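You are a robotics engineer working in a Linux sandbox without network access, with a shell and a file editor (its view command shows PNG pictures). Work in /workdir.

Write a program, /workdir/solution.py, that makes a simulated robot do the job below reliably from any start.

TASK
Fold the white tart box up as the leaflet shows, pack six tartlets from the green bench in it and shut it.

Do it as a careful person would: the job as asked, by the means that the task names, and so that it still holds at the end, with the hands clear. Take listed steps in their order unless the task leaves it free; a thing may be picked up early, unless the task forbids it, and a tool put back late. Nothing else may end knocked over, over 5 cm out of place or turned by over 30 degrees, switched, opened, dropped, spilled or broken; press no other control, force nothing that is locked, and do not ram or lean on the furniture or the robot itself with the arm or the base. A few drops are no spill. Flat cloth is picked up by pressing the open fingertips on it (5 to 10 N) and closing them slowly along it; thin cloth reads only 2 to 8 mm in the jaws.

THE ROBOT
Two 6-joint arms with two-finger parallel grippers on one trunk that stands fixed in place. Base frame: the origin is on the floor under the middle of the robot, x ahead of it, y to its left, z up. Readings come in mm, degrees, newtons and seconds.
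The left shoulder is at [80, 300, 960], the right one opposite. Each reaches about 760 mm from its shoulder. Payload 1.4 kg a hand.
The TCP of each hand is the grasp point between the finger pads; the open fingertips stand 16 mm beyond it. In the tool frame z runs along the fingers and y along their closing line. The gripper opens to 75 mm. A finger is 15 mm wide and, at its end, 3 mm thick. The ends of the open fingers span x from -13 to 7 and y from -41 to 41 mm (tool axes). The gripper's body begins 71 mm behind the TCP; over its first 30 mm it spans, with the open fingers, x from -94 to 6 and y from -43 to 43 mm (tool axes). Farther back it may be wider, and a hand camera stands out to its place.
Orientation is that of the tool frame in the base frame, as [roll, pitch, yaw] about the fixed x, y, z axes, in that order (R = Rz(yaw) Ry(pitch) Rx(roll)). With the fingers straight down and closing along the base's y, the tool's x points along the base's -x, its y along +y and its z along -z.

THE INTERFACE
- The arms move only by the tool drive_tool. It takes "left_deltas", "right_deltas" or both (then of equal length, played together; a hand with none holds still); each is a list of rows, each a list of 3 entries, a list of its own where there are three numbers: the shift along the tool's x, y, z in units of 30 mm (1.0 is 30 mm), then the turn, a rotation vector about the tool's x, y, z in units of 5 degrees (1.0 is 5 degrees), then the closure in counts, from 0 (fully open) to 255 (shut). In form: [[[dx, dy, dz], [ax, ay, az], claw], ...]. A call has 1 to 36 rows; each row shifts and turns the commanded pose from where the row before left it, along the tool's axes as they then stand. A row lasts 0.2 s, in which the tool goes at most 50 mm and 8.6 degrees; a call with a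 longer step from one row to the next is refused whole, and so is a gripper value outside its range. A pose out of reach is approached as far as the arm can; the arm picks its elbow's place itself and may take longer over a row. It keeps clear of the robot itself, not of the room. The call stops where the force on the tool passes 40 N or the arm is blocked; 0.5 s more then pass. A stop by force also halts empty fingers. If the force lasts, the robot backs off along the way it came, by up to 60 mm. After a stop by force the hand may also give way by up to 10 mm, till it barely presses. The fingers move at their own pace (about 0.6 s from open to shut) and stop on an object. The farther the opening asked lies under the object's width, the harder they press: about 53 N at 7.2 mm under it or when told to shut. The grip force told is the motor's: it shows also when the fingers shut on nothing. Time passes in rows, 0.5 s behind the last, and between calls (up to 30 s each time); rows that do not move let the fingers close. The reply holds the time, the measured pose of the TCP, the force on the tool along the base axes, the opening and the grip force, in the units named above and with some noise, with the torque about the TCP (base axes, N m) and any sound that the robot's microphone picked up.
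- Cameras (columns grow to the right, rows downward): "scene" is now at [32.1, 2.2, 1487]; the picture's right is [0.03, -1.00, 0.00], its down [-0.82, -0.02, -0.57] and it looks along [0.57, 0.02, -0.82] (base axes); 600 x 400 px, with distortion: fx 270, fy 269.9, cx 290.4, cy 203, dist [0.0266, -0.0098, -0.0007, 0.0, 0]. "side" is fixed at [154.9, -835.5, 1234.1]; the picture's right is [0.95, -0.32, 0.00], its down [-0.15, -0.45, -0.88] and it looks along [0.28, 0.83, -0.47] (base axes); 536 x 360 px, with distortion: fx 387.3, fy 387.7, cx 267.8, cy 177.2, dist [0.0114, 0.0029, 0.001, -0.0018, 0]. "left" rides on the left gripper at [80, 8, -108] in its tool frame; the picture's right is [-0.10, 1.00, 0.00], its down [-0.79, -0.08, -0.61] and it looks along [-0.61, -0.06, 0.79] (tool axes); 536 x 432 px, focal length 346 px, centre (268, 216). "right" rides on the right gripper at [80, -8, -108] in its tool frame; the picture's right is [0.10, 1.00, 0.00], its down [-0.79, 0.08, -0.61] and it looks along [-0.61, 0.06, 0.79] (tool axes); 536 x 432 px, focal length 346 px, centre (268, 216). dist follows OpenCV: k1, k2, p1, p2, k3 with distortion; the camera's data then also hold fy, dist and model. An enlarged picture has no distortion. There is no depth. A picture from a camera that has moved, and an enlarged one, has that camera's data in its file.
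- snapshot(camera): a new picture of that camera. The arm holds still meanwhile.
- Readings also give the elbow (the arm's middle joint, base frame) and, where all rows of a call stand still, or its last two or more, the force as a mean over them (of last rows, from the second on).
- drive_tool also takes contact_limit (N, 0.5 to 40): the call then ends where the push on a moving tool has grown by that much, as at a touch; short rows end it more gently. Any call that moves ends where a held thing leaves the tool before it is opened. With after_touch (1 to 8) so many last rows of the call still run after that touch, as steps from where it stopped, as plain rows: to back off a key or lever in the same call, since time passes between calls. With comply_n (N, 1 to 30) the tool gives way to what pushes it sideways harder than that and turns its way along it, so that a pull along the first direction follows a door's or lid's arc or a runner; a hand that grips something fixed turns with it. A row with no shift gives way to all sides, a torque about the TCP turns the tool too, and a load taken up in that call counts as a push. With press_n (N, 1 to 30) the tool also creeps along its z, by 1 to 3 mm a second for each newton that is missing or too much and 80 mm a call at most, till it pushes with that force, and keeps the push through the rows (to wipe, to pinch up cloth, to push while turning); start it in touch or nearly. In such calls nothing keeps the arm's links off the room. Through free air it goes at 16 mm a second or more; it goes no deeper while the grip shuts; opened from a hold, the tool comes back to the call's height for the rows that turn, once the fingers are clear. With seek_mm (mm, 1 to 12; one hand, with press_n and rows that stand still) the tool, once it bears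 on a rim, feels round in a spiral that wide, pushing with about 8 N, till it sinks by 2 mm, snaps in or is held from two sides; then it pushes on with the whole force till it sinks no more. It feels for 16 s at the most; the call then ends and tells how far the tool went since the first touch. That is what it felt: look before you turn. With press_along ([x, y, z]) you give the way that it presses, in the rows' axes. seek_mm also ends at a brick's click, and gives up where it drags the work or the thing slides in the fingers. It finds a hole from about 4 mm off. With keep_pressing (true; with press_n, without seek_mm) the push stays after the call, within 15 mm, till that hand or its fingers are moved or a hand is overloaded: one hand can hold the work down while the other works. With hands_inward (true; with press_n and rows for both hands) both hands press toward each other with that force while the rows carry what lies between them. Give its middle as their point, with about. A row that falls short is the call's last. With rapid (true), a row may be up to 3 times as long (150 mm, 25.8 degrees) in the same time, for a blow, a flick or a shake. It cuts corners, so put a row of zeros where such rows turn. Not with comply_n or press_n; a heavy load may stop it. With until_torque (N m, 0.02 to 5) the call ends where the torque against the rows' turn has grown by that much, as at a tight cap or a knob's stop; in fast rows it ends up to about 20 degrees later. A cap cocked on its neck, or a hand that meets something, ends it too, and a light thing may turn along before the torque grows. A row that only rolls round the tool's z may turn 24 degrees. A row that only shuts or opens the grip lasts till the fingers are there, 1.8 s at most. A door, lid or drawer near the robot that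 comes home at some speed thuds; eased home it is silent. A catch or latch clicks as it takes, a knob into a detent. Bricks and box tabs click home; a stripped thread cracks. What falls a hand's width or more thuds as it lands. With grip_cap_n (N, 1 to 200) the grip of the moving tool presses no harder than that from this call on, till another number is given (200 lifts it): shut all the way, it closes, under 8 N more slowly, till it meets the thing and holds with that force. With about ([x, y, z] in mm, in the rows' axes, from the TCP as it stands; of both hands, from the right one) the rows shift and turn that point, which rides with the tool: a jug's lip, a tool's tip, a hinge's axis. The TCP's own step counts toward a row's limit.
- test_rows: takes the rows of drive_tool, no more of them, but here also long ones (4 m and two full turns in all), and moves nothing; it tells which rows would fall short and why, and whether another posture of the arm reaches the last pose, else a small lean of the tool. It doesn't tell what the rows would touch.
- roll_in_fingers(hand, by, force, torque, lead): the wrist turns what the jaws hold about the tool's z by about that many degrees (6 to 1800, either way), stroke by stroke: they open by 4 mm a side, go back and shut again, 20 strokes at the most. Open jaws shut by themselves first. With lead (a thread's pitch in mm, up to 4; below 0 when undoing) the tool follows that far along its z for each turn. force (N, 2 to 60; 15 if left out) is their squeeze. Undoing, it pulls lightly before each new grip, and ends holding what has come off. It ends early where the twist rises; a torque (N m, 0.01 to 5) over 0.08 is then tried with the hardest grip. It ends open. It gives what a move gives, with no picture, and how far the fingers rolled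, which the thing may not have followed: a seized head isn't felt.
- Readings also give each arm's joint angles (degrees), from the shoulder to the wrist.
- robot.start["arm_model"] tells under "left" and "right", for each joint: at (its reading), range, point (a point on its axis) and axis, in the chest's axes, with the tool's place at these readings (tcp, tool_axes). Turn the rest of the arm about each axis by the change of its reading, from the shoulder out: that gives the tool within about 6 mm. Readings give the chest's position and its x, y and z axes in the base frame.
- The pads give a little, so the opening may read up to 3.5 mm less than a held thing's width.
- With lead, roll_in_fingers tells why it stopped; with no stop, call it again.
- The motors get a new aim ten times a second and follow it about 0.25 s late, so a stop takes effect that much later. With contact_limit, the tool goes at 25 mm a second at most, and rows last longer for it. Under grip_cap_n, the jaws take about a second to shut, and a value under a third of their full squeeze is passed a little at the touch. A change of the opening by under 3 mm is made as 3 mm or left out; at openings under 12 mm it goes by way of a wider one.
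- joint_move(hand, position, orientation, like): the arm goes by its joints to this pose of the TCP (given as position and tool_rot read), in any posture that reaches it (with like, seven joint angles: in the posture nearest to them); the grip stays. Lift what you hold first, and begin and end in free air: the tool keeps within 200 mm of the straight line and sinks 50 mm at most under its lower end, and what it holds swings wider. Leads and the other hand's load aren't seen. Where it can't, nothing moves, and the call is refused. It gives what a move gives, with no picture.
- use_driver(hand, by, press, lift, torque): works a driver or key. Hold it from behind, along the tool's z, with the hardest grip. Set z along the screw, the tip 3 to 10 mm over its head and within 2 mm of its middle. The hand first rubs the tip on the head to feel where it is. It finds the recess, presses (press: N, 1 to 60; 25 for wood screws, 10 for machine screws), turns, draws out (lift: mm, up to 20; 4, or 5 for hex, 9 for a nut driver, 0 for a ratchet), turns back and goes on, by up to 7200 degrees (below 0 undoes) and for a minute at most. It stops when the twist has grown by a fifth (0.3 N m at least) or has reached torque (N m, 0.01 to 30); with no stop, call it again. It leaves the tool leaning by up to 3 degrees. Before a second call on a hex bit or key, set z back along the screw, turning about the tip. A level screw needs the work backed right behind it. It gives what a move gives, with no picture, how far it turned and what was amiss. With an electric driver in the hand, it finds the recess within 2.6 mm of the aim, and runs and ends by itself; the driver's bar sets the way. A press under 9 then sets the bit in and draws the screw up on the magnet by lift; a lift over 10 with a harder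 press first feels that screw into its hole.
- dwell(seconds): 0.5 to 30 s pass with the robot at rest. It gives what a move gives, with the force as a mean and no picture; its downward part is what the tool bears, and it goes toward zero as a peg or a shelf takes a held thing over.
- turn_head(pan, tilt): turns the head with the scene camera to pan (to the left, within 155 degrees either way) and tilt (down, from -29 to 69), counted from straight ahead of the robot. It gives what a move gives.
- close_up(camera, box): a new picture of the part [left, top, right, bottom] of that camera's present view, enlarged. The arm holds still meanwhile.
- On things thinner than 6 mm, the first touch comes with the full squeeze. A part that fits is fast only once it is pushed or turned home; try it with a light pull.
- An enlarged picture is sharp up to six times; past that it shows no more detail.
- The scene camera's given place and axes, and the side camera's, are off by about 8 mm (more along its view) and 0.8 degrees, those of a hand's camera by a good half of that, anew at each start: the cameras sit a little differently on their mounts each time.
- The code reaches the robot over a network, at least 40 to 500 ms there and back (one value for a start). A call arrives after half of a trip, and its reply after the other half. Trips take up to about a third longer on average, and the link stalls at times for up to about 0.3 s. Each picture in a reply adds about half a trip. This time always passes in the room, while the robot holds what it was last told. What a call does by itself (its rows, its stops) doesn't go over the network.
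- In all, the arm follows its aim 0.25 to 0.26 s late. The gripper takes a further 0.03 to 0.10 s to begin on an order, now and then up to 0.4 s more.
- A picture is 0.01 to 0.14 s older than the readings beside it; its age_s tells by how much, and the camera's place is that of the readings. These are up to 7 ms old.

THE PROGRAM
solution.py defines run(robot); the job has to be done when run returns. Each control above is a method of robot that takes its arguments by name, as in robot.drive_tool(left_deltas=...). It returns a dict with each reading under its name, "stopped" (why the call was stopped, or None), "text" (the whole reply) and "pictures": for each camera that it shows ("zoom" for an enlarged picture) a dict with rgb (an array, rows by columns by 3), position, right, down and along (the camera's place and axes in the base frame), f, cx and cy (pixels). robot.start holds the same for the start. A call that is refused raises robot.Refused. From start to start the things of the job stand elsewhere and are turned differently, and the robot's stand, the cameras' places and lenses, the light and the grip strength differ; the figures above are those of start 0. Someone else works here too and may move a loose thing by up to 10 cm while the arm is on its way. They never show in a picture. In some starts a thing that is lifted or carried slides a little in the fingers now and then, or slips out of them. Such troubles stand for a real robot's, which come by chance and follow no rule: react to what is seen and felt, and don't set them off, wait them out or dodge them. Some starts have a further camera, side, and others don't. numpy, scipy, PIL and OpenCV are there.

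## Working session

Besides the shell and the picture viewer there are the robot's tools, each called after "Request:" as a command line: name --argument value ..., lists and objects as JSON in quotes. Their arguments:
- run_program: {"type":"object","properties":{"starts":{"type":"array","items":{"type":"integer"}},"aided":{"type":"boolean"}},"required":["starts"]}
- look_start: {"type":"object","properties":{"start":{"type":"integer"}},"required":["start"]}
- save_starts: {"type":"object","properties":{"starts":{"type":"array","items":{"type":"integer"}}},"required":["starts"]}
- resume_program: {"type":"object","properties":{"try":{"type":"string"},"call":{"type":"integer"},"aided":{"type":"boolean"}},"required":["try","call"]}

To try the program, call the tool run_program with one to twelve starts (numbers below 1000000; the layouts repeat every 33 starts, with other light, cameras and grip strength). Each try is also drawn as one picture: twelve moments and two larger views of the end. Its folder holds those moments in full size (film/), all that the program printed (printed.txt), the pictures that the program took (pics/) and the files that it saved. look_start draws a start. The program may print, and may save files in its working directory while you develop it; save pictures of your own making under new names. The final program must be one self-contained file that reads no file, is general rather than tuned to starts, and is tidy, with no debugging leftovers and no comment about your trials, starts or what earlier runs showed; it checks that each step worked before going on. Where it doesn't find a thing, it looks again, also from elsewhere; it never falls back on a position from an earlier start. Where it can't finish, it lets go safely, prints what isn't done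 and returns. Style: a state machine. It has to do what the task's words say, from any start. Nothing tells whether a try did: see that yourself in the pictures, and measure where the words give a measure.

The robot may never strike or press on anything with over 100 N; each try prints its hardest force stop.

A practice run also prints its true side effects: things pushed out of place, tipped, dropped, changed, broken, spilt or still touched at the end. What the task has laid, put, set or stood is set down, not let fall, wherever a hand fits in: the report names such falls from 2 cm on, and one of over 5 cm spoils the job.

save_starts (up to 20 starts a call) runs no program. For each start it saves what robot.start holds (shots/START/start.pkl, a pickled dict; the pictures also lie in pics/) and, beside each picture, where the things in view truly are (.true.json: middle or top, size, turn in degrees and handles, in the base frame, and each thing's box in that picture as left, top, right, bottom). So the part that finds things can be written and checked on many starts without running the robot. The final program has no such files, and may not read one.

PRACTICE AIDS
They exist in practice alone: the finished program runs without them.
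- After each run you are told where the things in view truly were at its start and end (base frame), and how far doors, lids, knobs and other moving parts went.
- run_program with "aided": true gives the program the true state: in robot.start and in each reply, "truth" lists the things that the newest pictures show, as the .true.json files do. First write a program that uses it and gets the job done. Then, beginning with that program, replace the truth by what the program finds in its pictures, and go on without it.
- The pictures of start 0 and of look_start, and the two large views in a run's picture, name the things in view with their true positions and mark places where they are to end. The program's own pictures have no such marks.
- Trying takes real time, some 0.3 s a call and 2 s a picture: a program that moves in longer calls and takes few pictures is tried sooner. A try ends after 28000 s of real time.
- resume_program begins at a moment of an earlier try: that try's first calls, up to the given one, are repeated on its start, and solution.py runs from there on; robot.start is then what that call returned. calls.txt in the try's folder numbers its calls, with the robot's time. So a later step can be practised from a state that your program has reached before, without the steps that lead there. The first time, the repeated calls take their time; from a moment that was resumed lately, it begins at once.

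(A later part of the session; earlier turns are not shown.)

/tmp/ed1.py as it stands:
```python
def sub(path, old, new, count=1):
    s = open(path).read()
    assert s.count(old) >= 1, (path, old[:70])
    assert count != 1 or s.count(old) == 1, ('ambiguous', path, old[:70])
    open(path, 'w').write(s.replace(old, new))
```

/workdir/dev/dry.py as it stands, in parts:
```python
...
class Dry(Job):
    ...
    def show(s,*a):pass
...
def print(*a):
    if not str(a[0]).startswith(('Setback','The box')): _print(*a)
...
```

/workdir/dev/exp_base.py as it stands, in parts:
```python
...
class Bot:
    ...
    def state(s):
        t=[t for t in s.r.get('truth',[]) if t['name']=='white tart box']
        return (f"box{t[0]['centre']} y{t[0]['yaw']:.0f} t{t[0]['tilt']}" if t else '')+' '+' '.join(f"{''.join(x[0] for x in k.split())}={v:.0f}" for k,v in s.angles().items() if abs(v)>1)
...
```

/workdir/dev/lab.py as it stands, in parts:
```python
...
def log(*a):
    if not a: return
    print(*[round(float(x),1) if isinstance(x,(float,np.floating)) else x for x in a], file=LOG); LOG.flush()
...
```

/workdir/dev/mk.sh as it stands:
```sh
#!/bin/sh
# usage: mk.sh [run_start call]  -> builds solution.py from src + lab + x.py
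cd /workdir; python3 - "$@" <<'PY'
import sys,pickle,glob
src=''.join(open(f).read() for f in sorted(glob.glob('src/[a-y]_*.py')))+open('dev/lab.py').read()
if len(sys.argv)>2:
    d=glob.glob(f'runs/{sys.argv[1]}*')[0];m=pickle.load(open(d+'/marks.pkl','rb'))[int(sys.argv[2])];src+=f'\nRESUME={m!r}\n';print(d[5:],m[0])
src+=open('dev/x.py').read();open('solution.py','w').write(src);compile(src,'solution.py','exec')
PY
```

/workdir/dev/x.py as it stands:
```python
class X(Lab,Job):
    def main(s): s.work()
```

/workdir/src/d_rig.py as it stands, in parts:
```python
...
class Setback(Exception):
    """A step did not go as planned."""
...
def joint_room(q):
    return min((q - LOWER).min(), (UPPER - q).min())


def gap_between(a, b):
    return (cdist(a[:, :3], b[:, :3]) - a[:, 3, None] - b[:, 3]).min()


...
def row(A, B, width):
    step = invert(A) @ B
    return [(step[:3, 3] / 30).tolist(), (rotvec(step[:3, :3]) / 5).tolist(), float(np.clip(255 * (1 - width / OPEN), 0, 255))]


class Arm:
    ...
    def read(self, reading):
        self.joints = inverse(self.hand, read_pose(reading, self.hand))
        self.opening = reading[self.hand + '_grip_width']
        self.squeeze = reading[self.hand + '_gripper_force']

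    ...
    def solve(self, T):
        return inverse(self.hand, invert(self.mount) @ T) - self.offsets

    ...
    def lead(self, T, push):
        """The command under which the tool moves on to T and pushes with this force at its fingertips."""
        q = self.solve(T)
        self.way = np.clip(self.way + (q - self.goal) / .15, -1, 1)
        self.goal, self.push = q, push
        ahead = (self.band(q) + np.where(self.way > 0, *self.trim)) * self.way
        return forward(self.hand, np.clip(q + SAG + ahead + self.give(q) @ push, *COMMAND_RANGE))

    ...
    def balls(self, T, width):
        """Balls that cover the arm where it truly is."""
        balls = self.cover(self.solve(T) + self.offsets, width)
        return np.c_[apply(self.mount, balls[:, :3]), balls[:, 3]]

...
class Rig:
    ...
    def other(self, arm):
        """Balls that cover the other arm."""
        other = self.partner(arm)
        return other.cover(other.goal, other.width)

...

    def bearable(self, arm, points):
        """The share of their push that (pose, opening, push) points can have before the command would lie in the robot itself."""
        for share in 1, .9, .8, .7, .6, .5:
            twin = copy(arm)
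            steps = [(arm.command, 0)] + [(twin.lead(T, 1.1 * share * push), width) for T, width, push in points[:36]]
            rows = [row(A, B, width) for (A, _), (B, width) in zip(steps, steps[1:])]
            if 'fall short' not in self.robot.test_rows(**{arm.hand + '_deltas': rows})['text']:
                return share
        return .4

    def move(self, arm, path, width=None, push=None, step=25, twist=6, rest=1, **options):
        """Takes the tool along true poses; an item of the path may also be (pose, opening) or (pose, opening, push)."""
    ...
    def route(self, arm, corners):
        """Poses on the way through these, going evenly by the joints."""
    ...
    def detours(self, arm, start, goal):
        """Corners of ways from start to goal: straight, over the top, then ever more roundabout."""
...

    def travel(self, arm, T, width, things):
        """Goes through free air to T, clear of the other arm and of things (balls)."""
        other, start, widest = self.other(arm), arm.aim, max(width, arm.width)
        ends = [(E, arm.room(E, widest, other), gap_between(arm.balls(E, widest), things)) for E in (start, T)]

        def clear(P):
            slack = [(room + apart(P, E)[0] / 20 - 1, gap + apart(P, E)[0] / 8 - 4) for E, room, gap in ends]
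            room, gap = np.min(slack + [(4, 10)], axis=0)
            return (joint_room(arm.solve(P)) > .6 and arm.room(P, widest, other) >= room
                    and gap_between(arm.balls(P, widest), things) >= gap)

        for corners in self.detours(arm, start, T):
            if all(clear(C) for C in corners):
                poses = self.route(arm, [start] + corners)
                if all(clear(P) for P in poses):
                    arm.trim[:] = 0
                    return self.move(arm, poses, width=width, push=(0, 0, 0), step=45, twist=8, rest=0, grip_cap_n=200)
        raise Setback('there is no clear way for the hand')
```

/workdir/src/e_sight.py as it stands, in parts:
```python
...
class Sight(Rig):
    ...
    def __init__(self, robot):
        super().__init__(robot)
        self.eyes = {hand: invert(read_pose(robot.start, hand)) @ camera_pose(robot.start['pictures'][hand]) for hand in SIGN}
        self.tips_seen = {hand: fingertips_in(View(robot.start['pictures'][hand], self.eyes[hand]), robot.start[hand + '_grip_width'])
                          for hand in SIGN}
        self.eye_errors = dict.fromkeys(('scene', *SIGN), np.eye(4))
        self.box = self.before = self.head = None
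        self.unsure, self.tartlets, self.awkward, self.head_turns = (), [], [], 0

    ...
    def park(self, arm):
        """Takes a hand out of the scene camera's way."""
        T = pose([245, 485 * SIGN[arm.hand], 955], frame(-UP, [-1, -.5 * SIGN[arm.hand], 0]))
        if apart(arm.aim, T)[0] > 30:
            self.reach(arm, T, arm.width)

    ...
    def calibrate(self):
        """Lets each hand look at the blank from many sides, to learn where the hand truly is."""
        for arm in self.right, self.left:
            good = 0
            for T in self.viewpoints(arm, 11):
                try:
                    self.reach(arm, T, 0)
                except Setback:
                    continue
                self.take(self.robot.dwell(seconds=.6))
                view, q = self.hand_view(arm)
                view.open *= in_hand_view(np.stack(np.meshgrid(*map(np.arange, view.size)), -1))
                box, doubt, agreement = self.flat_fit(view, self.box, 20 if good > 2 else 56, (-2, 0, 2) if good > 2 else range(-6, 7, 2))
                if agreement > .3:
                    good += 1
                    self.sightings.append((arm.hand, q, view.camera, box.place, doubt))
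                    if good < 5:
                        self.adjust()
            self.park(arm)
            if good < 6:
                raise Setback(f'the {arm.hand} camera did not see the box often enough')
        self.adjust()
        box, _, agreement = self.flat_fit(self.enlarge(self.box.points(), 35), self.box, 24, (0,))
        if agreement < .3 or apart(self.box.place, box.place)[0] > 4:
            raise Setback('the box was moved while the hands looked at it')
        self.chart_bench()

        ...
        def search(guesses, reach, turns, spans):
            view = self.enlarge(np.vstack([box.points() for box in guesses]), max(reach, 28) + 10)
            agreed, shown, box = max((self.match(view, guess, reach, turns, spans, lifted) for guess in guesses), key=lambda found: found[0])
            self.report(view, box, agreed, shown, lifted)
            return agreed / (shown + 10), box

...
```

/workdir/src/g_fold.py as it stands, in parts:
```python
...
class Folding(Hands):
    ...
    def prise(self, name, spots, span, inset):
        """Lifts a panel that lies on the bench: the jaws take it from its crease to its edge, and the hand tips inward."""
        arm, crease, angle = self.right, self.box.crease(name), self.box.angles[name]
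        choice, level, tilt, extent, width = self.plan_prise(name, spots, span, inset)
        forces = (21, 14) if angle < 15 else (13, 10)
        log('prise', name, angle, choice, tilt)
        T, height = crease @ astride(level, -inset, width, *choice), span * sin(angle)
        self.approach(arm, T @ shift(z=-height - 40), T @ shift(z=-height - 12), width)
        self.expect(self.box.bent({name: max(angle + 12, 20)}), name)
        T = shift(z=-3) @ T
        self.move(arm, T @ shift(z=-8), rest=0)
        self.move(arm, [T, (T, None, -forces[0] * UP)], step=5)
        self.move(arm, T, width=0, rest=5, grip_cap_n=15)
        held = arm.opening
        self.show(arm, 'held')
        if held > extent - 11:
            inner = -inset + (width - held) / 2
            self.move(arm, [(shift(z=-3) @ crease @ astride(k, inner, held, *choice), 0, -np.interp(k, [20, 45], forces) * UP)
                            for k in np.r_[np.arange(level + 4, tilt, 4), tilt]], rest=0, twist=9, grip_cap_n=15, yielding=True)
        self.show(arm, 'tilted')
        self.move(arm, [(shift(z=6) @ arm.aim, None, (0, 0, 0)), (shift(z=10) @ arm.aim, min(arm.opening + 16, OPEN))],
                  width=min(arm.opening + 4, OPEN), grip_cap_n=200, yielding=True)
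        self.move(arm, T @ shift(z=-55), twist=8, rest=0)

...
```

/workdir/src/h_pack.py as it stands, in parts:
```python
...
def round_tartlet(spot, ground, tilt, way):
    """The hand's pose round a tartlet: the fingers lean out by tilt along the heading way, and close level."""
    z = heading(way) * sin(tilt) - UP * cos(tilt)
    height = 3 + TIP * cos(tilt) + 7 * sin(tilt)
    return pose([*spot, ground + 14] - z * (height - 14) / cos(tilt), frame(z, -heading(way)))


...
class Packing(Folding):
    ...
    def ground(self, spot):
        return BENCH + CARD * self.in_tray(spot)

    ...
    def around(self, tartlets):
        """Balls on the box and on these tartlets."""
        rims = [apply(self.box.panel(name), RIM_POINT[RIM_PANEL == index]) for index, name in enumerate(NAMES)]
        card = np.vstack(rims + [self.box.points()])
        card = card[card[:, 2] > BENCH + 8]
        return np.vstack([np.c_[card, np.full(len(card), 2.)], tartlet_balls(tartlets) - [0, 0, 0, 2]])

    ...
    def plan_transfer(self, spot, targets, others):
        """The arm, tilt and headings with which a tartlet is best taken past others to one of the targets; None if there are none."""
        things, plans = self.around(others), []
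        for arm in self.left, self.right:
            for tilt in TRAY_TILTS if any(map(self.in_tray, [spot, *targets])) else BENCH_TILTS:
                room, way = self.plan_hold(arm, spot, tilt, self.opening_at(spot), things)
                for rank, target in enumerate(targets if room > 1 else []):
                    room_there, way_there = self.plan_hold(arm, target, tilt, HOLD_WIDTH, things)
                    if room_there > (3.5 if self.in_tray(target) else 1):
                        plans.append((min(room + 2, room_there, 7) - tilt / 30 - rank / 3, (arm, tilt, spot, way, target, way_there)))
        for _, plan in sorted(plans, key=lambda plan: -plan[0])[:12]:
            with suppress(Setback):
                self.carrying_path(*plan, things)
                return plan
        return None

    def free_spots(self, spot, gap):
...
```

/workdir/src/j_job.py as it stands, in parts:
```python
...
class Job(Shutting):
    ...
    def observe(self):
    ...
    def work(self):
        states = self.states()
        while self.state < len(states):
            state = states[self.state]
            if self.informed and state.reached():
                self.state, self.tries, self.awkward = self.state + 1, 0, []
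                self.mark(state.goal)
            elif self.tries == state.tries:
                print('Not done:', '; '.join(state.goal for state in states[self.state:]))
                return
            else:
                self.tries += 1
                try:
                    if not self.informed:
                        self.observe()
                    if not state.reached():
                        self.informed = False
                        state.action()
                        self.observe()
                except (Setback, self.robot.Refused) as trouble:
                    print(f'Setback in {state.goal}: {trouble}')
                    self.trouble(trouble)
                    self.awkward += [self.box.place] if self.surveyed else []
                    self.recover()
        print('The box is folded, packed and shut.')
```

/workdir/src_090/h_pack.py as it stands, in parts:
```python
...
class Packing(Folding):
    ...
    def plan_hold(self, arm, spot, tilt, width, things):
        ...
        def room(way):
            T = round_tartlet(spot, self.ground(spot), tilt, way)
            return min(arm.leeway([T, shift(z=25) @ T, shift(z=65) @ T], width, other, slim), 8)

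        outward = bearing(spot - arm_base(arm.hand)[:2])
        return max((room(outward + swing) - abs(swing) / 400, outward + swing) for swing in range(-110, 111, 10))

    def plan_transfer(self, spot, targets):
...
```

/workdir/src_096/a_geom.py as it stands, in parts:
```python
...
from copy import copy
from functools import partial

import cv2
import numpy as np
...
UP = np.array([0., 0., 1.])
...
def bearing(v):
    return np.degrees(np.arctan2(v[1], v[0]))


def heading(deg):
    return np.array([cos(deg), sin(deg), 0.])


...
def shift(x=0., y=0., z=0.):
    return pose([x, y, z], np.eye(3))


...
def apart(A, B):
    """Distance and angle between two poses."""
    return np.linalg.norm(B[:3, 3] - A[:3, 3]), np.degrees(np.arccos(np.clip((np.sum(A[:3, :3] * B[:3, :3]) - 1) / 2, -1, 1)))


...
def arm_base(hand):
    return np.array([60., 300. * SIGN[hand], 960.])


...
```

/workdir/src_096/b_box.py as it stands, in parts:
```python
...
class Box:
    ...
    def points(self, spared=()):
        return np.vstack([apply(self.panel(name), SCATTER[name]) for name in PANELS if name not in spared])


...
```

```bash
cd /workdir; python3 - <<'E'
import re,glob
rows=[]
for f in sorted(glob.glob('runs/09[0567]_*/log.txt')):
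    L=open(f).read().split('\n')
    for i,l in enumerate(L):
        if l.startswith('prise'):
            blk=L[i+1:i+9]
            h=next((x for x in blk if '> held' in x),None);t=next((x for x in blk if '> tilted' in x),None)
            if not h or not t: continue
            name=' '.join(l.split()[1:3]);ang=float(l.split()[3])
            w=float(re.search(r' w ([\d.]+)',h)[1]);F=re.search(r'F \[(.*?)\]',h)[1].split()
            tips=[[float(v) for v in x.split()] for x in re.findall(r'\[([-\d. ]+)\]',h)[:2]]
            key=''.join(x[0] for x in name.split());a=re.search(key+r'=(-?\d+)',t)
            rows.append((name,ang>10,w,f[5:-8],F[2],[round(abs(p[name=='inner wall'])) for p in tips],[p[2] for p in tips],round(ang),a and a[1]))
for name in('near side','far side','inner wall'):
    for hi in (False,True):
        R=sorted(r for r in rows if r[0]==name and r[1]==hi)
        print(name,hi,len(R),' | '.join(f"{r[2]:.0f} {sorted(r[5])} {r[7]}>{r[8]}" for r in R))
E
```

```text
near side False 46 47 [108, 155] 0>52 | 47 [107, 154] 0>58 | 47 [109, 156] 0>52 | 48 [107, 154] 0>52 | 48 [108, 155] 0>52 | 49 [108, 158] 0>38 | 50 [105, 155] 0>57 | 50 [105, 155] 0>48 | 50 [102, 152] 0>46 | 51 [108, 159] 0>42 | 52 [106, 158] 0>47 | 52 [104, 155] 0>52 | 52 [103, 154] 0>52 | 52 [107, 159] 0>58 | 52 [106, 158] 0>42 | 52 [103, 155] 0>53 | 53 [103, 156] 0>52 | 54 [104, 158] 0>58 | 54 [104, 158] 0>36 | 54 [102, 156] 6>64 | 54 [103, 157] 0>14 | 54 [100, 154] 0>55 | 55 [103, 158] 0>16 | 55 [102, 156] 3>57 | 55 [103, 157] 0>17 | 55 [106, 160] -1>46 | 55 [101, 156] 0>52 | 55 [105, 159] 0>46 | 55 [99, 154] 0>53 | 55 [110, 165] 0>12 | 55 [101, 156] 0>3 | 56 [102, 157] 0>16 | 56 [103, 159] -1>45 | 56 [99, 156] 0>0 | 57 [101, 158] 0>17 | 57 [101, 158] 0>6 | 58 [100, 158] 0>17 | 58 [100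, 158] -1>1 | 59 [99, 158] 0>45 | 59 [103, 162] 0>0 | 60 [102, 161] -1>0 | 60 [104, 163] 0>0 | 60 [104, 164] 0>0 | 60 [104, 164] 0>0 | 60 [103, 163] 0>0 | 62 [103, 165] 0>0
near side True 31 40 [98, 138] 22>137 | 42 [106, 149] 21>102 | 43 [105, 148] 21>113 | 43 [106, 149] 22>82 | 44 [106, 150] 21>80 | 44 [105, 149] 21>80 | 44 [107, 151] 21>79 | 44 [106, 150] 21>80 | 44 [109, 153] 20>59 | 44 [105, 150] 20>74 | 45 [108, 153] 18>58 | 46 [103, 148] 22>84 | 46 [105, 151] 18>72 | 46 [109, 155] 22>71 | 46 [108, 153] 16>60 | 46 [103, 149] 18>71 | 49 [106, 156] 15>59 | 50 [102, 151] 19>74 | 50 [106, 156] 12>50 | 50 [104, 154] 16>59 | 50 [101, 151] 18>73 | 51 [101, 151] 22>83 | 52 [103, 155] 13>57 | 52 [100, 153] 16>72 | 53 [103, 156] 11>49 | 54 [98, 152] 17>71 | 55 [102, 157] 16>60 | 55 [108, 163] 11>55 | 57 [100, 157] 17>56 | 57 [98, 155] 17>64 | 58 [98, 156] 19>64
far side False 44 46 [105, 150] 0>56 | 46 [102, 148] 7>65 | 47 [103, 150] 1>58 | 48 [104, 152] 1>58 | 48 [104, 152] 1>58 | 48 [102, 150] 1>58 | 49 [104, 152] 7>64 | 49 [100, 149] 10>66 | 49 [105, 153] 0>58 | 49 [102, 151] 8>65 | 49 [99, 148] 1>8 | 49 [102, 151] 1>58 | 49 [101, 150] 1>59 | 50 [100, 149] 10>67 | 50 [102, 151] 0>10 | 50 [104, 153] 1>58 | 50 [100, 150] 1>57 | 50 [102, 151] 0>57 | 50 [101, 150] 1>58 | 50 [103, 153] 0>7 | 50 [103, 153] 1>58 | 50 [103, 153] 0>57 | 50 [102, 152] 1>58 | 50 [102, 153] 7>65 | 50 [101, 152] 1>57 | 50 [100, 151] 0>57 | 50 [102, 153] 1>57 | 51 [101, 152] 0>10 | 51 [103, 154] 0>6 | 51 [102, 152] 0>5 | 51 [101, 152] 5>64 | 51 [102, 153] 1>5 | 51 [101, 153] 1>23 | 52 [98, 150] 0>8 | 52 [101, 152] 5>61 | 52 [101, 152] 7>61 | 52 [100, 152] 0>56 | 52 [101, 153] 3>8 | 52 [101, 153] 7>59 | 52 [100, 153] 0>8 | 53 [101, 153] 6>60 | 53 [101, 154] 8>61 | 53 [101, 154] 0>3 | 53 [101, 154] 0>7
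far side True 4 43 [104, 147] 23>84 | 43 [106, 149] 22>83 | 43 [103, 146] 22>83 | 43 [107, 150] 22>82
inner wall False 17 41 [138, 179] 0>49 | 42 [139, 181] 0>0 | 42 [138, 180] 0>48 | 42 [138, 180] 0>48 | 44 [137, 181] 0>43 | 45 [134, 178] 0>41 | 45 [133, 178] 0>37 | 45 [133, 178] 0>43 | 46 [133, 179] 0>46 | 46 [133, 179] 0>42 | 46 [133, 178] 0>47 | 46 [134, 180] 0>48 | 47 [135, 182] 1>41 | 47 [137, 183] 0>45 | 47 [134, 181] 0>41 | 48 [132, 180] 0>44 | 50 [134, 184] 1>41
inner wall True 21 38 [135, 173] 27>123 | 40 [134, 173] 27>76 | 40 [133, 173] 25>67 | 42 [133, 175] 19>60 | 43 [135, 178] 17>72 | 43 [134, 177] 17>70 | 43 [134, 177] 18>69 | 43 [133, 176] 16>70 | 43 [134, 177] 16>68 | 44 [133, 177] 15>69 | 44 [136, 180] 14>67 | 44 [134, 178] 14>62 | 44 [136, 180] 13>60 | 44 [132, 176] 27>82 | 45 [132, 176] 12>67 | 46 [130, 175] 11>52 | 46 [131, 177] 14>68 | 46 [133, 179] 12>65 | 47 [132, 179] 11>66 | 47 [129, 176] 11>66 | 54 [128, 182] 13>64
```

```bash
cd /workdir; python3 - <<'E'
exec(open('/tmp/ed1.py').read())
sub('/workdir/src/a_geom.py',"from functools import partial\n","from functools import partial\nfrom itertools import islice\n")
f='/workdir/src/d_rig.py'
sub(f,'''    def bearable(self, arm, points):
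        """The share of their push that (pose, opening, push) points can have before the command would lie in the robot itself."""
        for share in 1, .9, .8, .7, .6, .5:
            twin = copy(arm)
            steps = [(arm.command, 0)] + [(twin.lead(T, 1.1 * share * push), width) for T, width, push in points[:36]]
            rows = [row(A, B, width) for (A, _), (B, width) in zip(steps, steps[1:])]
            if 'fall short' not in self.robot.test_rows(**{arm.hand + '_deltas': rows})['text']:
                return share
        return .4
''','''    def passable(self, arm, points):
        """Whether the robot, by its own test, would go through these (pose, opening, push) points."""
        twin = copy(arm)
        commands = [(twin.lead(T, push), width) for T, width, push in points]
        steps = [(arm.command, 0)] + commands[::-(len(commands) // 36 + 1)][::-1]
        rows = [row(A, B, width) for (A, _), (B, width) in zip(steps, steps[1:])]
        return 'fall short' not in self.robot.test_rows(**{arm.hand + '_deltas': rows})['text']

    def bearable(self, arm, points):
        """The share of their push that points can have before the command would lie in the robot itself."""
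        return next((share for share in (1, .9, .8, .7, .6, .5)
                     if self.passable(arm, [(T, width, 1.1 * share * push) for T, width, push in points])), .4)
''')
s=open(f).read();i=s.index("    def travel(self");
s=s[:i]+'''    def clear_ways(self, arm, T, width, rival, things):
        """Ways to T that keep clear of things and of rival (balls), or near their ends at least as clear as these are."""
        ends = [(E, arm.room(E, width, rival), gap_between(arm.balls(E, width), things)) for E in (arm.aim, T)]

        def clear(P):
            slack = [(room + apart(P, E)[0] / 20 - 1, gap + apart(P, E)[0] / 8 - 4) for E, room, gap in ends]
            room, gap = np.min(slack + [(4, 10)], axis=0)
            return (joint_room(arm.solve(P)) > .6 and arm.room(P, width, rival) >= room
                    and gap_between(arm.balls(P, width), things) >= gap)

        for corners in self.detours(arm, arm.aim, T):
            if all(map(clear, corners)) and all(map(clear, poses := self.route(arm, [arm.aim] + corners))):
                yield poses

    def travel(self, arm, T, width, things):
        """Goes through free air to T. Where the arms are too close for the usual margins, the robot's own test decides."""
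        arm.trim[:] = 0
        for rival, shrunk in (self.other(arm), 0), (None, 4):
            for poses in islice(self.clear_ways(arm, T, max(width, arm.width), rival, things - [0, 0, 0, shrunk]), 12):
                if self.passable(arm, [(P, width, np.zeros(3)) for P in poses]):
                    return self.move(arm, poses, width=width, push=(0, 0, 0), step=45, twist=8, rest=0, grip_cap_n=200)
                log('  impassable', arm.hand, shrunk)
        raise Setback('there is no clear way for the hand')

'''
open(f,'w').write(s)
f='/workdir/src/j_job.py'
sub(f,"""        for arm in self.right, self.left:
            self.park(arm)
        if self.surveyed:""","""        with suppress(Setback):
            self.park(self.right)
        self.park(self.left)
        self.park(self.right)
        if self.surveyed:""")
sub(f,"""                        state.action()
                        self.observe()
""","""                        state.action()
                        self.observe()
                        self.mishaps = 0
""")
sub(f,"""                    self.awkward += [self.box.place] if self.surveyed else []
""","""                    self.awkward += [self.box.place] if self.surveyed else []
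                    self.mishaps += 1
""")
sub('/workdir/src/e_sight.py',"self.unsure, self.tartlets, self.awkward, self.head_turns = (), [], [], 0","self.unsure, self.tartlets, self.awkward = (), [], []\n        self.head_turns = self.mishaps = 0")
f='/workdir/src/h_pack.py'
sub(f,'''        """The arm, tilt and headings with which a tartlet is best taken past others to one of the targets; None if there are none."""
        things, plans = self.around(others), []
''','''        """The arm, tilt and headings with which a tartlet is best taken past others to one of the targets; None if there are none.
        After mishaps, reach to spare counts for more and the choice is varied."""
        things, plans, dice = self.around(others), [], np.random.default_rng(self.mishaps)
''')
sub(f,'''                for rank, target in enumerate(targets if room > 1 else []):
''','''                T = round_tartlet(spot, self.ground(spot), tilt, way)
                outward = heading(bearing(spot - arm_base(arm.hand)[:2]))
                spare = np.mean([joint_room(arm.solve(shift(*more * outward) @ T)) > 1 for more in (5, 10, 15, 20)])
                merit = (2 + self.mishaps) * spare - tilt / 30 + dice.normal(0, min(self.mishaps, 3) / 2)
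                for rank, target in enumerate(targets if room > 1 else []):
''')
sub(f,"plans.append((min(room + 2, room_there, 7) - tilt / 30 - rank / 3,","plans.append((merit + min(room + 2, room_there, 7) - rank / 3,")
f='/workdir/src/g_fold.py'
sub(f,"""        held = arm.opening
""","""        if angle < 10 and arm.opening > extent + inset:
            self.show(arm, 'stalled')
            self.move(arm, T, width=extent + inset - 4, push=-forces[0] / 3 * UP, rest=3, grip_cap_n=15, yielding=True)
            self.move(arm, [(T, None, -forces[0] * UP), (T, 0)], rest=3, grip_cap_n=15, yielding=True)
        held = arm.opening
""")
E
cat dev/dry.py; time python3 dev/dry.py 0 18 2>&1 | tail -40
```

```text
# kinematic dry run of the whole job over saved layouts: arms go where they are told, looks return what is expected
import os;os.environ['OMP_NUM_THREADS']=os.environ['OPENBLAS_NUM_THREADS']='1'
import glob,sys,json,pickle,time,traceback
exec(''.join(open(f).read() for f in sorted(glob.glob('/workdir/src/[a-y]_*.py'))))
np.set_printoptions(precision=0,suppress=True,linewidth=200)
V='-v' in sys.argv
def log(*a):
    if not a: return
    if V: print('   ',*[round(float(x),1) if isinstance(x,(float,np.floating)) else x for x in a])
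EDGE=json.load(open('/workdir/dev/edges.json'))
class Fake:
    class Refused(Exception): pass
    def __getattr__(s,k): return lambda **kw:{'text':'every row is in reach'}
class Dry(Job):
    def __init__(s,n,dx=0,seed=0):
        s.dx=dx;s.dice=np.random.default_rng(seed+n);s.seen=None;s.brought=0;r=Fake();r.start=pickle.load(open(f'/workdir/shots/{n}/start.pkl','rb'));super().__init__(r);s.n=n;s.rows=0;s.bad=[]
    def send(s,arm,commands,**k):
        arm.joints=arm.goal.copy();s.rows+=len(commands)+3
        if k.get('grip_cap_n')==TARTLET_GRIP: s.hold=43;arm.squeeze=3
        if k.get('grip_cap_n')==15: s.hold=50
        if k.get('grip_cap_n')==200: s.hold=2.2
        if k.get('grip_cap_n')==5: s.clicks=2
        arm.opening=max(arm.width,getattr(s,'hold',2.2))
    def jump(s,arm,T): arm.goal=arm.joints=arm.solve(T);arm.adrift=False
    def take(s,r):pass
    def show(s,*a):pass
    def note(s,*a):pass
    def sight_load(s,arm,foot):return foot
    def mark(s,n):log('@',n)
    def confirm(s):pass
    def check_pinch(s,*a):pass
    def find_tartlets(s):pass
    def sight_tartlet(s,arm,spot):return np.r_[spot,s.ground(spot)]
    def look(s,lifted=False):
        if s.before is not None and apart(s.before.place,s.box.place)[0]>3 and not lifted:
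            s.brought+=1;s.box=s.box.moved(shift(*s.dice.normal(0,5,2))@s.box.place@spin(UP,s.dice.normal(0,2.2)))
        s.before,s.unsure=None,()
    def prise(s,name,*a):
        super().prise(name,*a);s.box=s.box.bent({name:max(s.box.angles[name],23)})
    def transfer(s,*a):
        super().transfer(*a);s.tartlets=[t if t is not a[2] else a[4].copy() for t in s.tartlets];s.moves.append(a[0].hand[0]+str(a[1])+('' if s.in_tray(a[4]) else 'b'))
    def trouble(s,e):
        s.bad.append((s.states()[s.state].goal,str(e),[f.name for f in traceback.extract_tb(e.__traceback__)][1:4]));raise SystemExit
    def survey(s):
        t=json.load(open(glob.glob(f'/workdir/shots/{s.n}/pics/*scene*.true.json')[0]));t=t if isinstance(t,list) else t.get('things',t)
        b=[x for x in t if x['name']=='white tart box'][0];s.box=Box(lying(*b['centre'][:2],b['yaw']));s.moves=[]
        s.tartlets=[np.array(x['centre'][:2]) for x in t if x['name']=='tartlet'];s.edge,fence=EDGE[str(s.n)]
        s.edge+=s.dx;fence+=s.dx;s.box=s.box.moved(shift(s.dx)@s.box.place);s.tartlets=[t+[s.dx,0] for t in s.tartlets]
        s.left.fence=s.right.fence=np.where(np.abs(PLAN_Y-b['centre'][1])<230,fence,s.edge+550)
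        s.bench=(PLAN_X[:,None]>s.edge)&(PLAN_X[:,None]<s.left.fence)&(PLAN_Y<480);s.surveyed=True
_print=print
def print(*a):
    if not str(a[0]).startswith(('Setback','The box')): _print(*a)
def one(a):
    n,dx,seed=(list(map(int,a.split(':')))+[0,0])[:3]
    s=Dry(n,dx,seed);t=time.time()
    try: s.work()
    except SystemExit: pass
    print(a,s.edge,f'{time.time()-t:.0f}s rows {s.rows} brought {s.brought}',' '.join(s.moves),s.bad or 'ok');sys.stdout.flush()
import multiprocessing as mp
jobs=[a for a in sys.argv[1:] if a[0].isdigit()] or [str(i) for i in range(20)]
if len(jobs)==1: one(jobs[0])
else:
    with mp.Pool(2) as p: p.map(one,jobs,1)
0 298 36s rows 3842 brought 2 r24 l8 l24 l24b r16 l24 l24b r0 ok
18 246 61s rows 4377 brought 5 l24b l8b l0b r16 r24 l16 l24 l24 l38b r0 ok
real	1m2.405s
user	1m36.725s
sys	0m0.643s
```

```bash
cd /workdir; sh dev/mk.sh; rm -rf src_099; cp -r src src_099
```

```text
(no output)
```

Request:
run_program --starts '[0,1,2,8,11,14,15,16,17,18,19,7]' --aided true

```text
start 0: the program ran to its end; ended at 1929 s after 1107 calls; force stops 0; side effects: none; picture: runs/099_start0/film.png
truly, at the start (base frame, mm): white tart box middle [441.0, -94.0, 751.0], turned 165.0 degrees; tartlet middle [388.0, 171.0, 760.0], turned -89.0 degrees; white tart box inside top [441.0, -96.0, 753.0], turned 165.0 degrees; tartlet middle [389.0, 295.0, 760.0], turned -41.0 degrees; tartlet middle [580.0, 150.0, 760.0], turned 87.0 degrees; tartlet middle [463.0, 152.0, 760.0], turned -25.0 degrees; tartlet middle [619.0, 256.0, 760.0], turned 123.0 degrees; tartlet middle [482.0, 294.0, 760.0], turned 22.0 degrees; white tart box right side middle [317.0, -60.0, 751.0], turned to 0.0 degrees (shut 90.0, open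 0.0); white tart box right back ear middle [290.0, -160.0, 751.0], turned to 0.0 degrees (shut 90.0, open 0.0); white tart box right front ear middle [345.0, 41.0, 751.0], turned to -0.0 degrees (shut 90.0, open 0.0); white tart box back wall middle [414.0, -194.0, 751.0], turned to -0.0 degrees (shut 90.0, open 0.0); white tart box right lid wing middle [273.0, -261.0, 751.0], turned to 0.0 degrees (shut 90.0, open 0.0); white tart box front wall middle [468.0, 6.0, 751.0], turned to -0.0 degrees (shut 90.0, open 0.0); white tart box wall top middle [476.0, 33.0, 751.0], turned to -0.0 degrees (shut 90.0, open 0.0); white tart box inner wall middle [483.0, 59.0, 751.0], turned to -0.0 degrees (shut 90.0, open 0.0)
truly, at the end (base frame, mm): white tart box middle [402.0, -124.0, 751.0], turned 177.0 degrees; tartlet middle [453.0, -90.0, 763.0], turned -135.0 degrees; white tart box inside top [402.0, -126.0, 753.0], turned 177.0 degrees; tartlet middle [341.0, -79.0, 763.0], turned -105.0 degrees; tartlet middle [337.0, -130.0, 763.0], turned -54.0 degrees; tartlet middle [453.0, -155.0, 763.0], turned 88.0 degrees; tartlet middle [397.0, -86.0, 763.0], turned 27.0 degrees; tartlet middle [398.0, -152.0, 763.0], turned 38.0 degrees; white tart box left side middle [506.0, -129.0, 776.0], turned to 89.9 degrees (shut 90.0, open 0.0); white tart box left lid wing middle [498.0, -200.0, 859.0], turned to 89.3 degrees (shut 90.0, open 0.0); white tart box left front ear middle [480.0, -52.0, 776.0], turned to 89.6 degrees (shut 90.0, open 0.0); white tart box left back ear middle [475.0, -203.0, 776.0], turned to 90.2 degrees (shut 90.0, open 0.0); white tart box wall top middle [405.0, -48.0, 801.0], turned to 77.8 degrees (shut 90.0, open 0.0); white tart box inner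 wall middle [405.0, -52.0, 778.0], turned to 101.2 degrees (shut 90.0, open 0.0); white tart box front wall middle [405.0, -45.0, 776.0], turned to 89.6 degrees (shut 90.0, open 0.0); white tart box lid middle [398.0, -214.0, 861.0], turned to 54.5 degrees (shut 90.0, open 0.0)
truly, parts that move: white tart box right side turns from 90 (shut) to 0 (open) degrees: 0 at the start, 0 to 137.8 on the way, 91.4 at the end; white tart box right back ear turns from 90 (shut) to 0 (open) degrees: 0 at the start, -4.9 to 154.7 on the way, 92.7 at the end; white tart box right front ear turns from 90 (shut) to 0 (open) degrees: -0 at the start, -4.7 to 149.2 on the way, 89.6 at the end; white tart box back wall turns from 90 (shut) to 0 (open) degrees: -0 at the start, -1.2 to 90.6 on the way, 50.9 at the end; white tart box right lid wing turns from 90 (shut) to 0 (open) degrees: 0 at the start, 0 to 154 on the way, 89.4 at the end; white tart box front wall turns from 90 (shut) to 0 (open) degrees: -0 at the start, -2.1 to 90.9 on the way, 89.6 at the end; white tart box wall top turns from 90 (shut) to 0 (open) degrees: -0 at the start, -0.2 to 84.9 on the way, 77.8 at the end; white tart box inner wall turns from 90 (shut) to 0 (open) degrees: -0 at the start, -0 to 126.5 on the way, 101.2 at the end
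Setback in folding the wings: a row fell short
Setback in shutting the box: the lid does not stand as it should
Setback in shutting the box: the lid does not stand as it should
Setback in shutting the box: the lid does not stand as it should
Setback in shutting the box: the lid does not stand as it should
Setback in shutting the box: there is no clear way for the hand

start 1: the program ran to its end; ended at 1549 s after 881 calls; force stops 0; side effects: none; picture: runs/099_start1/film.png
truly, at the start (base frame, mm): white tart box middle [448.0, -202.0, 751.0], turned 150.0 degrees; tartlet middle [623.0, 151.0, 760.0], turned 139.0 degrees; white tart box inside top [447.0, -204.0, 753.0], turned 150.0 degrees; tartlet middle [371.0, 73.0, 760.0], turned -89.0 degrees; tartlet middle [561.0, 40.0, 760.0], turned 91.0 degrees; tartlet middle [385.0, 154.0, 760.0], turned -71.0 degrees; tartlet middle [484.0, 44.0, 760.0], turned -24.0 degrees; tartlet middle [474.0, 154.0, 760.0], turned 26.0 degrees; white tart box right side middle [336.0, -138.0, 751.0], turned to 0.0 degrees (shut 90.0, open 0.0); white tart box right back ear middle [285.0, -228.0, 751.0], turned to 0.0 degrees (shut 90.0, open 0.0); white tart box right front ear middle [388.0, -47.0, 751.0], turned to -0.0 degrees (shut 90.0, open 0.0); white tart box back wall middle [396.0, -292.0, 751.0], turned to -0.0 degrees (shut 90.0, open 0.0); white tart box right lid wing middle [243.0, -322.0, 751.0], turned to 0.0 degrees (shut 90.0, open 0.0); white tart box front wall middle [499.0, -112.0, 751.0], turned to -0.0 degrees (shut 90.0, open 0.0); white tart box wall top middle [513.0, -88.0, 751.0], turned to -0.0 degrees (shut 90.0, open 0.0); white tart box inner wall middle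 [526.0, -64.0, 751.0], turned to -0.0 degrees (shut 90.0, open 0.0)
truly, at the end (base frame, mm): white tart box middle [410.0, -146.0, 751.0], turned -171.0 degrees; tartlet middle [359.0, -186.0, 763.0], turned 40.0 degrees; white tart box inside top [410.0, -148.0, 753.0], turned -171.0 degrees; tartlet middle [409.0, -120.0, 763.0], turned 39.0 degrees; tartlet middle [466.0, -114.0, 763.0], turned 145.0 degrees; tartlet middle [470.0, -168.0, 763.0], turned 162.0 degrees; tartlet middle [350.0, -128.0, 763.0], turned -41.0 degrees; tartlet middle [415.0, -180.0, 763.0], turned 67.0 degrees; white tart box right back ear middle [346.0, -233.0, 776.0], turned to 89.4 degrees (shut 90.0, open 0.0); blue cooling block middle [325.0, 745.0, 785.0], turned 0.0 degrees; forked post middle [370.0, -780.0, 793.0], turned -90.0 degrees; white tart box back wall middle [422.0, -226.0, 776.0], turned to 87.5 degrees (shut 90.0, open 0.0); white tart box right lid wing middle [313.0, -165.0, 781.0], turned to 91.9 degrees (shut 90.0, open 0.0); white tart box right side middle [307.0, -162.0, 776.0], turned to 89.7 degrees (shut 90.0, open 0.0); apple ring middle [473.0, -756.0, 760.0], turned -90.0 degrees; white tart box lid middle [411.0, -153.0, 800.0], turned to 93.0 degrees (shut 90.0, open 0.0)
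truly, parts that move: white tart box right side turns from 90 (shut) to 0 (open) degrees: 0 at the start, 0 to 133.6 on the way, 89.7 at the end; white tart box right back ear turns from 90 (shut) to 0 (open) degrees: 0 at the start, -0.2 to 154.3 on the way, 89.4 at the end; white tart box right front ear turns from 90 (shut) to 0 (open) degrees: -0 at the start, -0.1 to 150 on the way, 89.6 at the end; white tart box back wall turns from 90 (shut) to 0 (open) degrees: -0 at the start, -1.2 to 90.6 on the way, 87.5 at the end; white tart box right lid wing turns from 90 (shut) to 0 (open) degrees: 0 at the start, -0.3 to 154.8 on the way, 91.9 at the end; white tart box front wall turns from 90 (shut) to 0 (open) degrees: -0 at the start, -0.4 to 90.6 on the way, 89.6 at the end; white tart box wall top turns from 90 (shut) to 0 (open) degrees: -0 at the start, -0.7 to 85.1 on the way, 76.7 at the end; white tart box inner wall turns from 90 (shut) to 0 (open) degrees: -0 at the start, -0 to 126.6 on the way, 102.2 at the end
The box is folded, packed and shut.

start 2: the program ran to its end; ended at 1694 s after 950 calls; force stops 0; side effects: none; picture: runs/099_start2/film.png
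truly, at the start (base frame, mm): white tart box middle [498.0, -97.0, 751.0], turned 155.0 degrees; tartlet middle [509.0, 169.0, 760.0], turned 8.0 degrees; white tart box inside top [498.0, -98.0, 753.0], turned 155.0 degrees; tartlet middle [633.0, 124.0, 760.0], turned 95.0 degrees; tartlet middle [434.0, 290.0, 760.0], turned -71.0 degrees; tartlet middle [429.0, 132.0, 760.0], turned -114.0 degrees; tartlet middle [674.0, 217.0, 760.0], turned 90.0 degrees; tartlet middle [524.0, 272.0, 760.0], turned 36.0 degrees; white tart box right side middle [382.0, -43.0, 751.0], turned to 0.0 degrees (shut 90.0, open 0.0); white tart box right back ear middle [338.0, -137.0, 751.0], turned to 0.0 degrees (shut 90.0, open 0.0); white tart box right front ear middle [426.0, 52.0, 751.0], turned to -0.0 degrees (shut 90.0, open 0.0); white tart box right lid wing middle [305.0, -234.0, 751.0], turned to 0.0 degrees (shut 90.0, open 0.0); white tart box back wall middle [455.0, -191.0, 751.0], turned to -0.0 degrees (shut 90.0, open 0.0); white tart box front wall middle [542.0, -3.0, 751.0], turned to -0.0 degrees (shut 90.0, open 0.0); white tart box wall top middle [554.0, 23.0, 751.0], turned to -0.0 degrees (shut 90.0, open 0.0); white tart box lid middle [413.0, -280.0, 751.0], turned to -0.0 degrees (shut 90.0, open 0.0)
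truly, at the end (base frame, mm): white tart box middle [441.0, -132.0, 751.0], turned -170.0 degrees; tartlet middle [503.0, -155.0, 763.0], turned -160.0 degrees; white tart box inside top [441.0, -134.0, 753.0], turned -170.0 degrees; tartlet middle [383.0, -118.0, 763.0], turned -58.0 degrees; tartlet middle [489.0, -102.0, 763.0], turned 149.0 degrees; tartlet middle [390.0, -173.0, 763.0], turned 126.0 degrees; tartlet middle [448.0, -165.0, 763.0], turned -75.0 degrees; tartlet middle [437.0, -109.0, 763.0], turned 18.0 degrees; forked post middle [420.0, -680.0, 793.0], turned -90.0 degrees; white tart box right back ear middle [379.0, -220.0, 776.0], turned to 89.5 degrees (shut 90.0, open 0.0); forked post middle [420.0, -750.0, 793.0], turned -90.0 degrees; apple ring middle [523.0, -656.0, 760.0], turned -90.0 degrees; white tart box back wall middle [454.0, -211.0, 776.0], turned to 87.5 degrees (shut 90.0, open 0.0); white tart box right lid wing middle [344.0, -153.0, 780.0], turned to 91.6 degrees (shut 90.0, open 0.0); white tart box right side middle [338.0, -150.0, 776.0], turned to 90.7 degrees (shut 90.0, open 0.0); apple ring middle [523.0, -744.0, 760.0], turned -90.0 degrees
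truly, parts that move: white tart box right side turns from 90 (shut) to 0 (open) degrees: 0 at the start, 0 to 138 on the way, 90.7 at the end; white tart box right back ear turns from 90 (shut) to 0 (open) degrees: 0 at the start, -5.2 to 155.5 on the way, 89.5 at the end; white tart box right front ear turns from 90 (shut) to 0 (open) degrees: -0 at the start, -5.1 to 149.4 on the way, 89.6 at the end; white tart box right lid wing turns from 90 (shut) to 0 (open) degrees: 0 at the start, 0 to 154.6 on the way, 91.6 at the end; white tart box back wall turns from 90 (shut) to 0 (open) degrees: -0 at the start, -1.1 to 90.6 on the way, 87.5 at the end; white tart box front wall turns from 90 (shut) to 0 (open) degrees: -0 at the start, -5.9 to 90.6 on the way, 89.6 at the end; white tart box wall top turns from 90 (shut) to 0 (open) degrees: -0 at the start, -0.7 to 84.4 on the way, 75.7 at the end; white tart box lid turns from 90 (shut) to 0 (open) degrees: -0 at the start, -2.1 to 93.7 on the way, 93.7 at the end
The box is folded, packed and shut.

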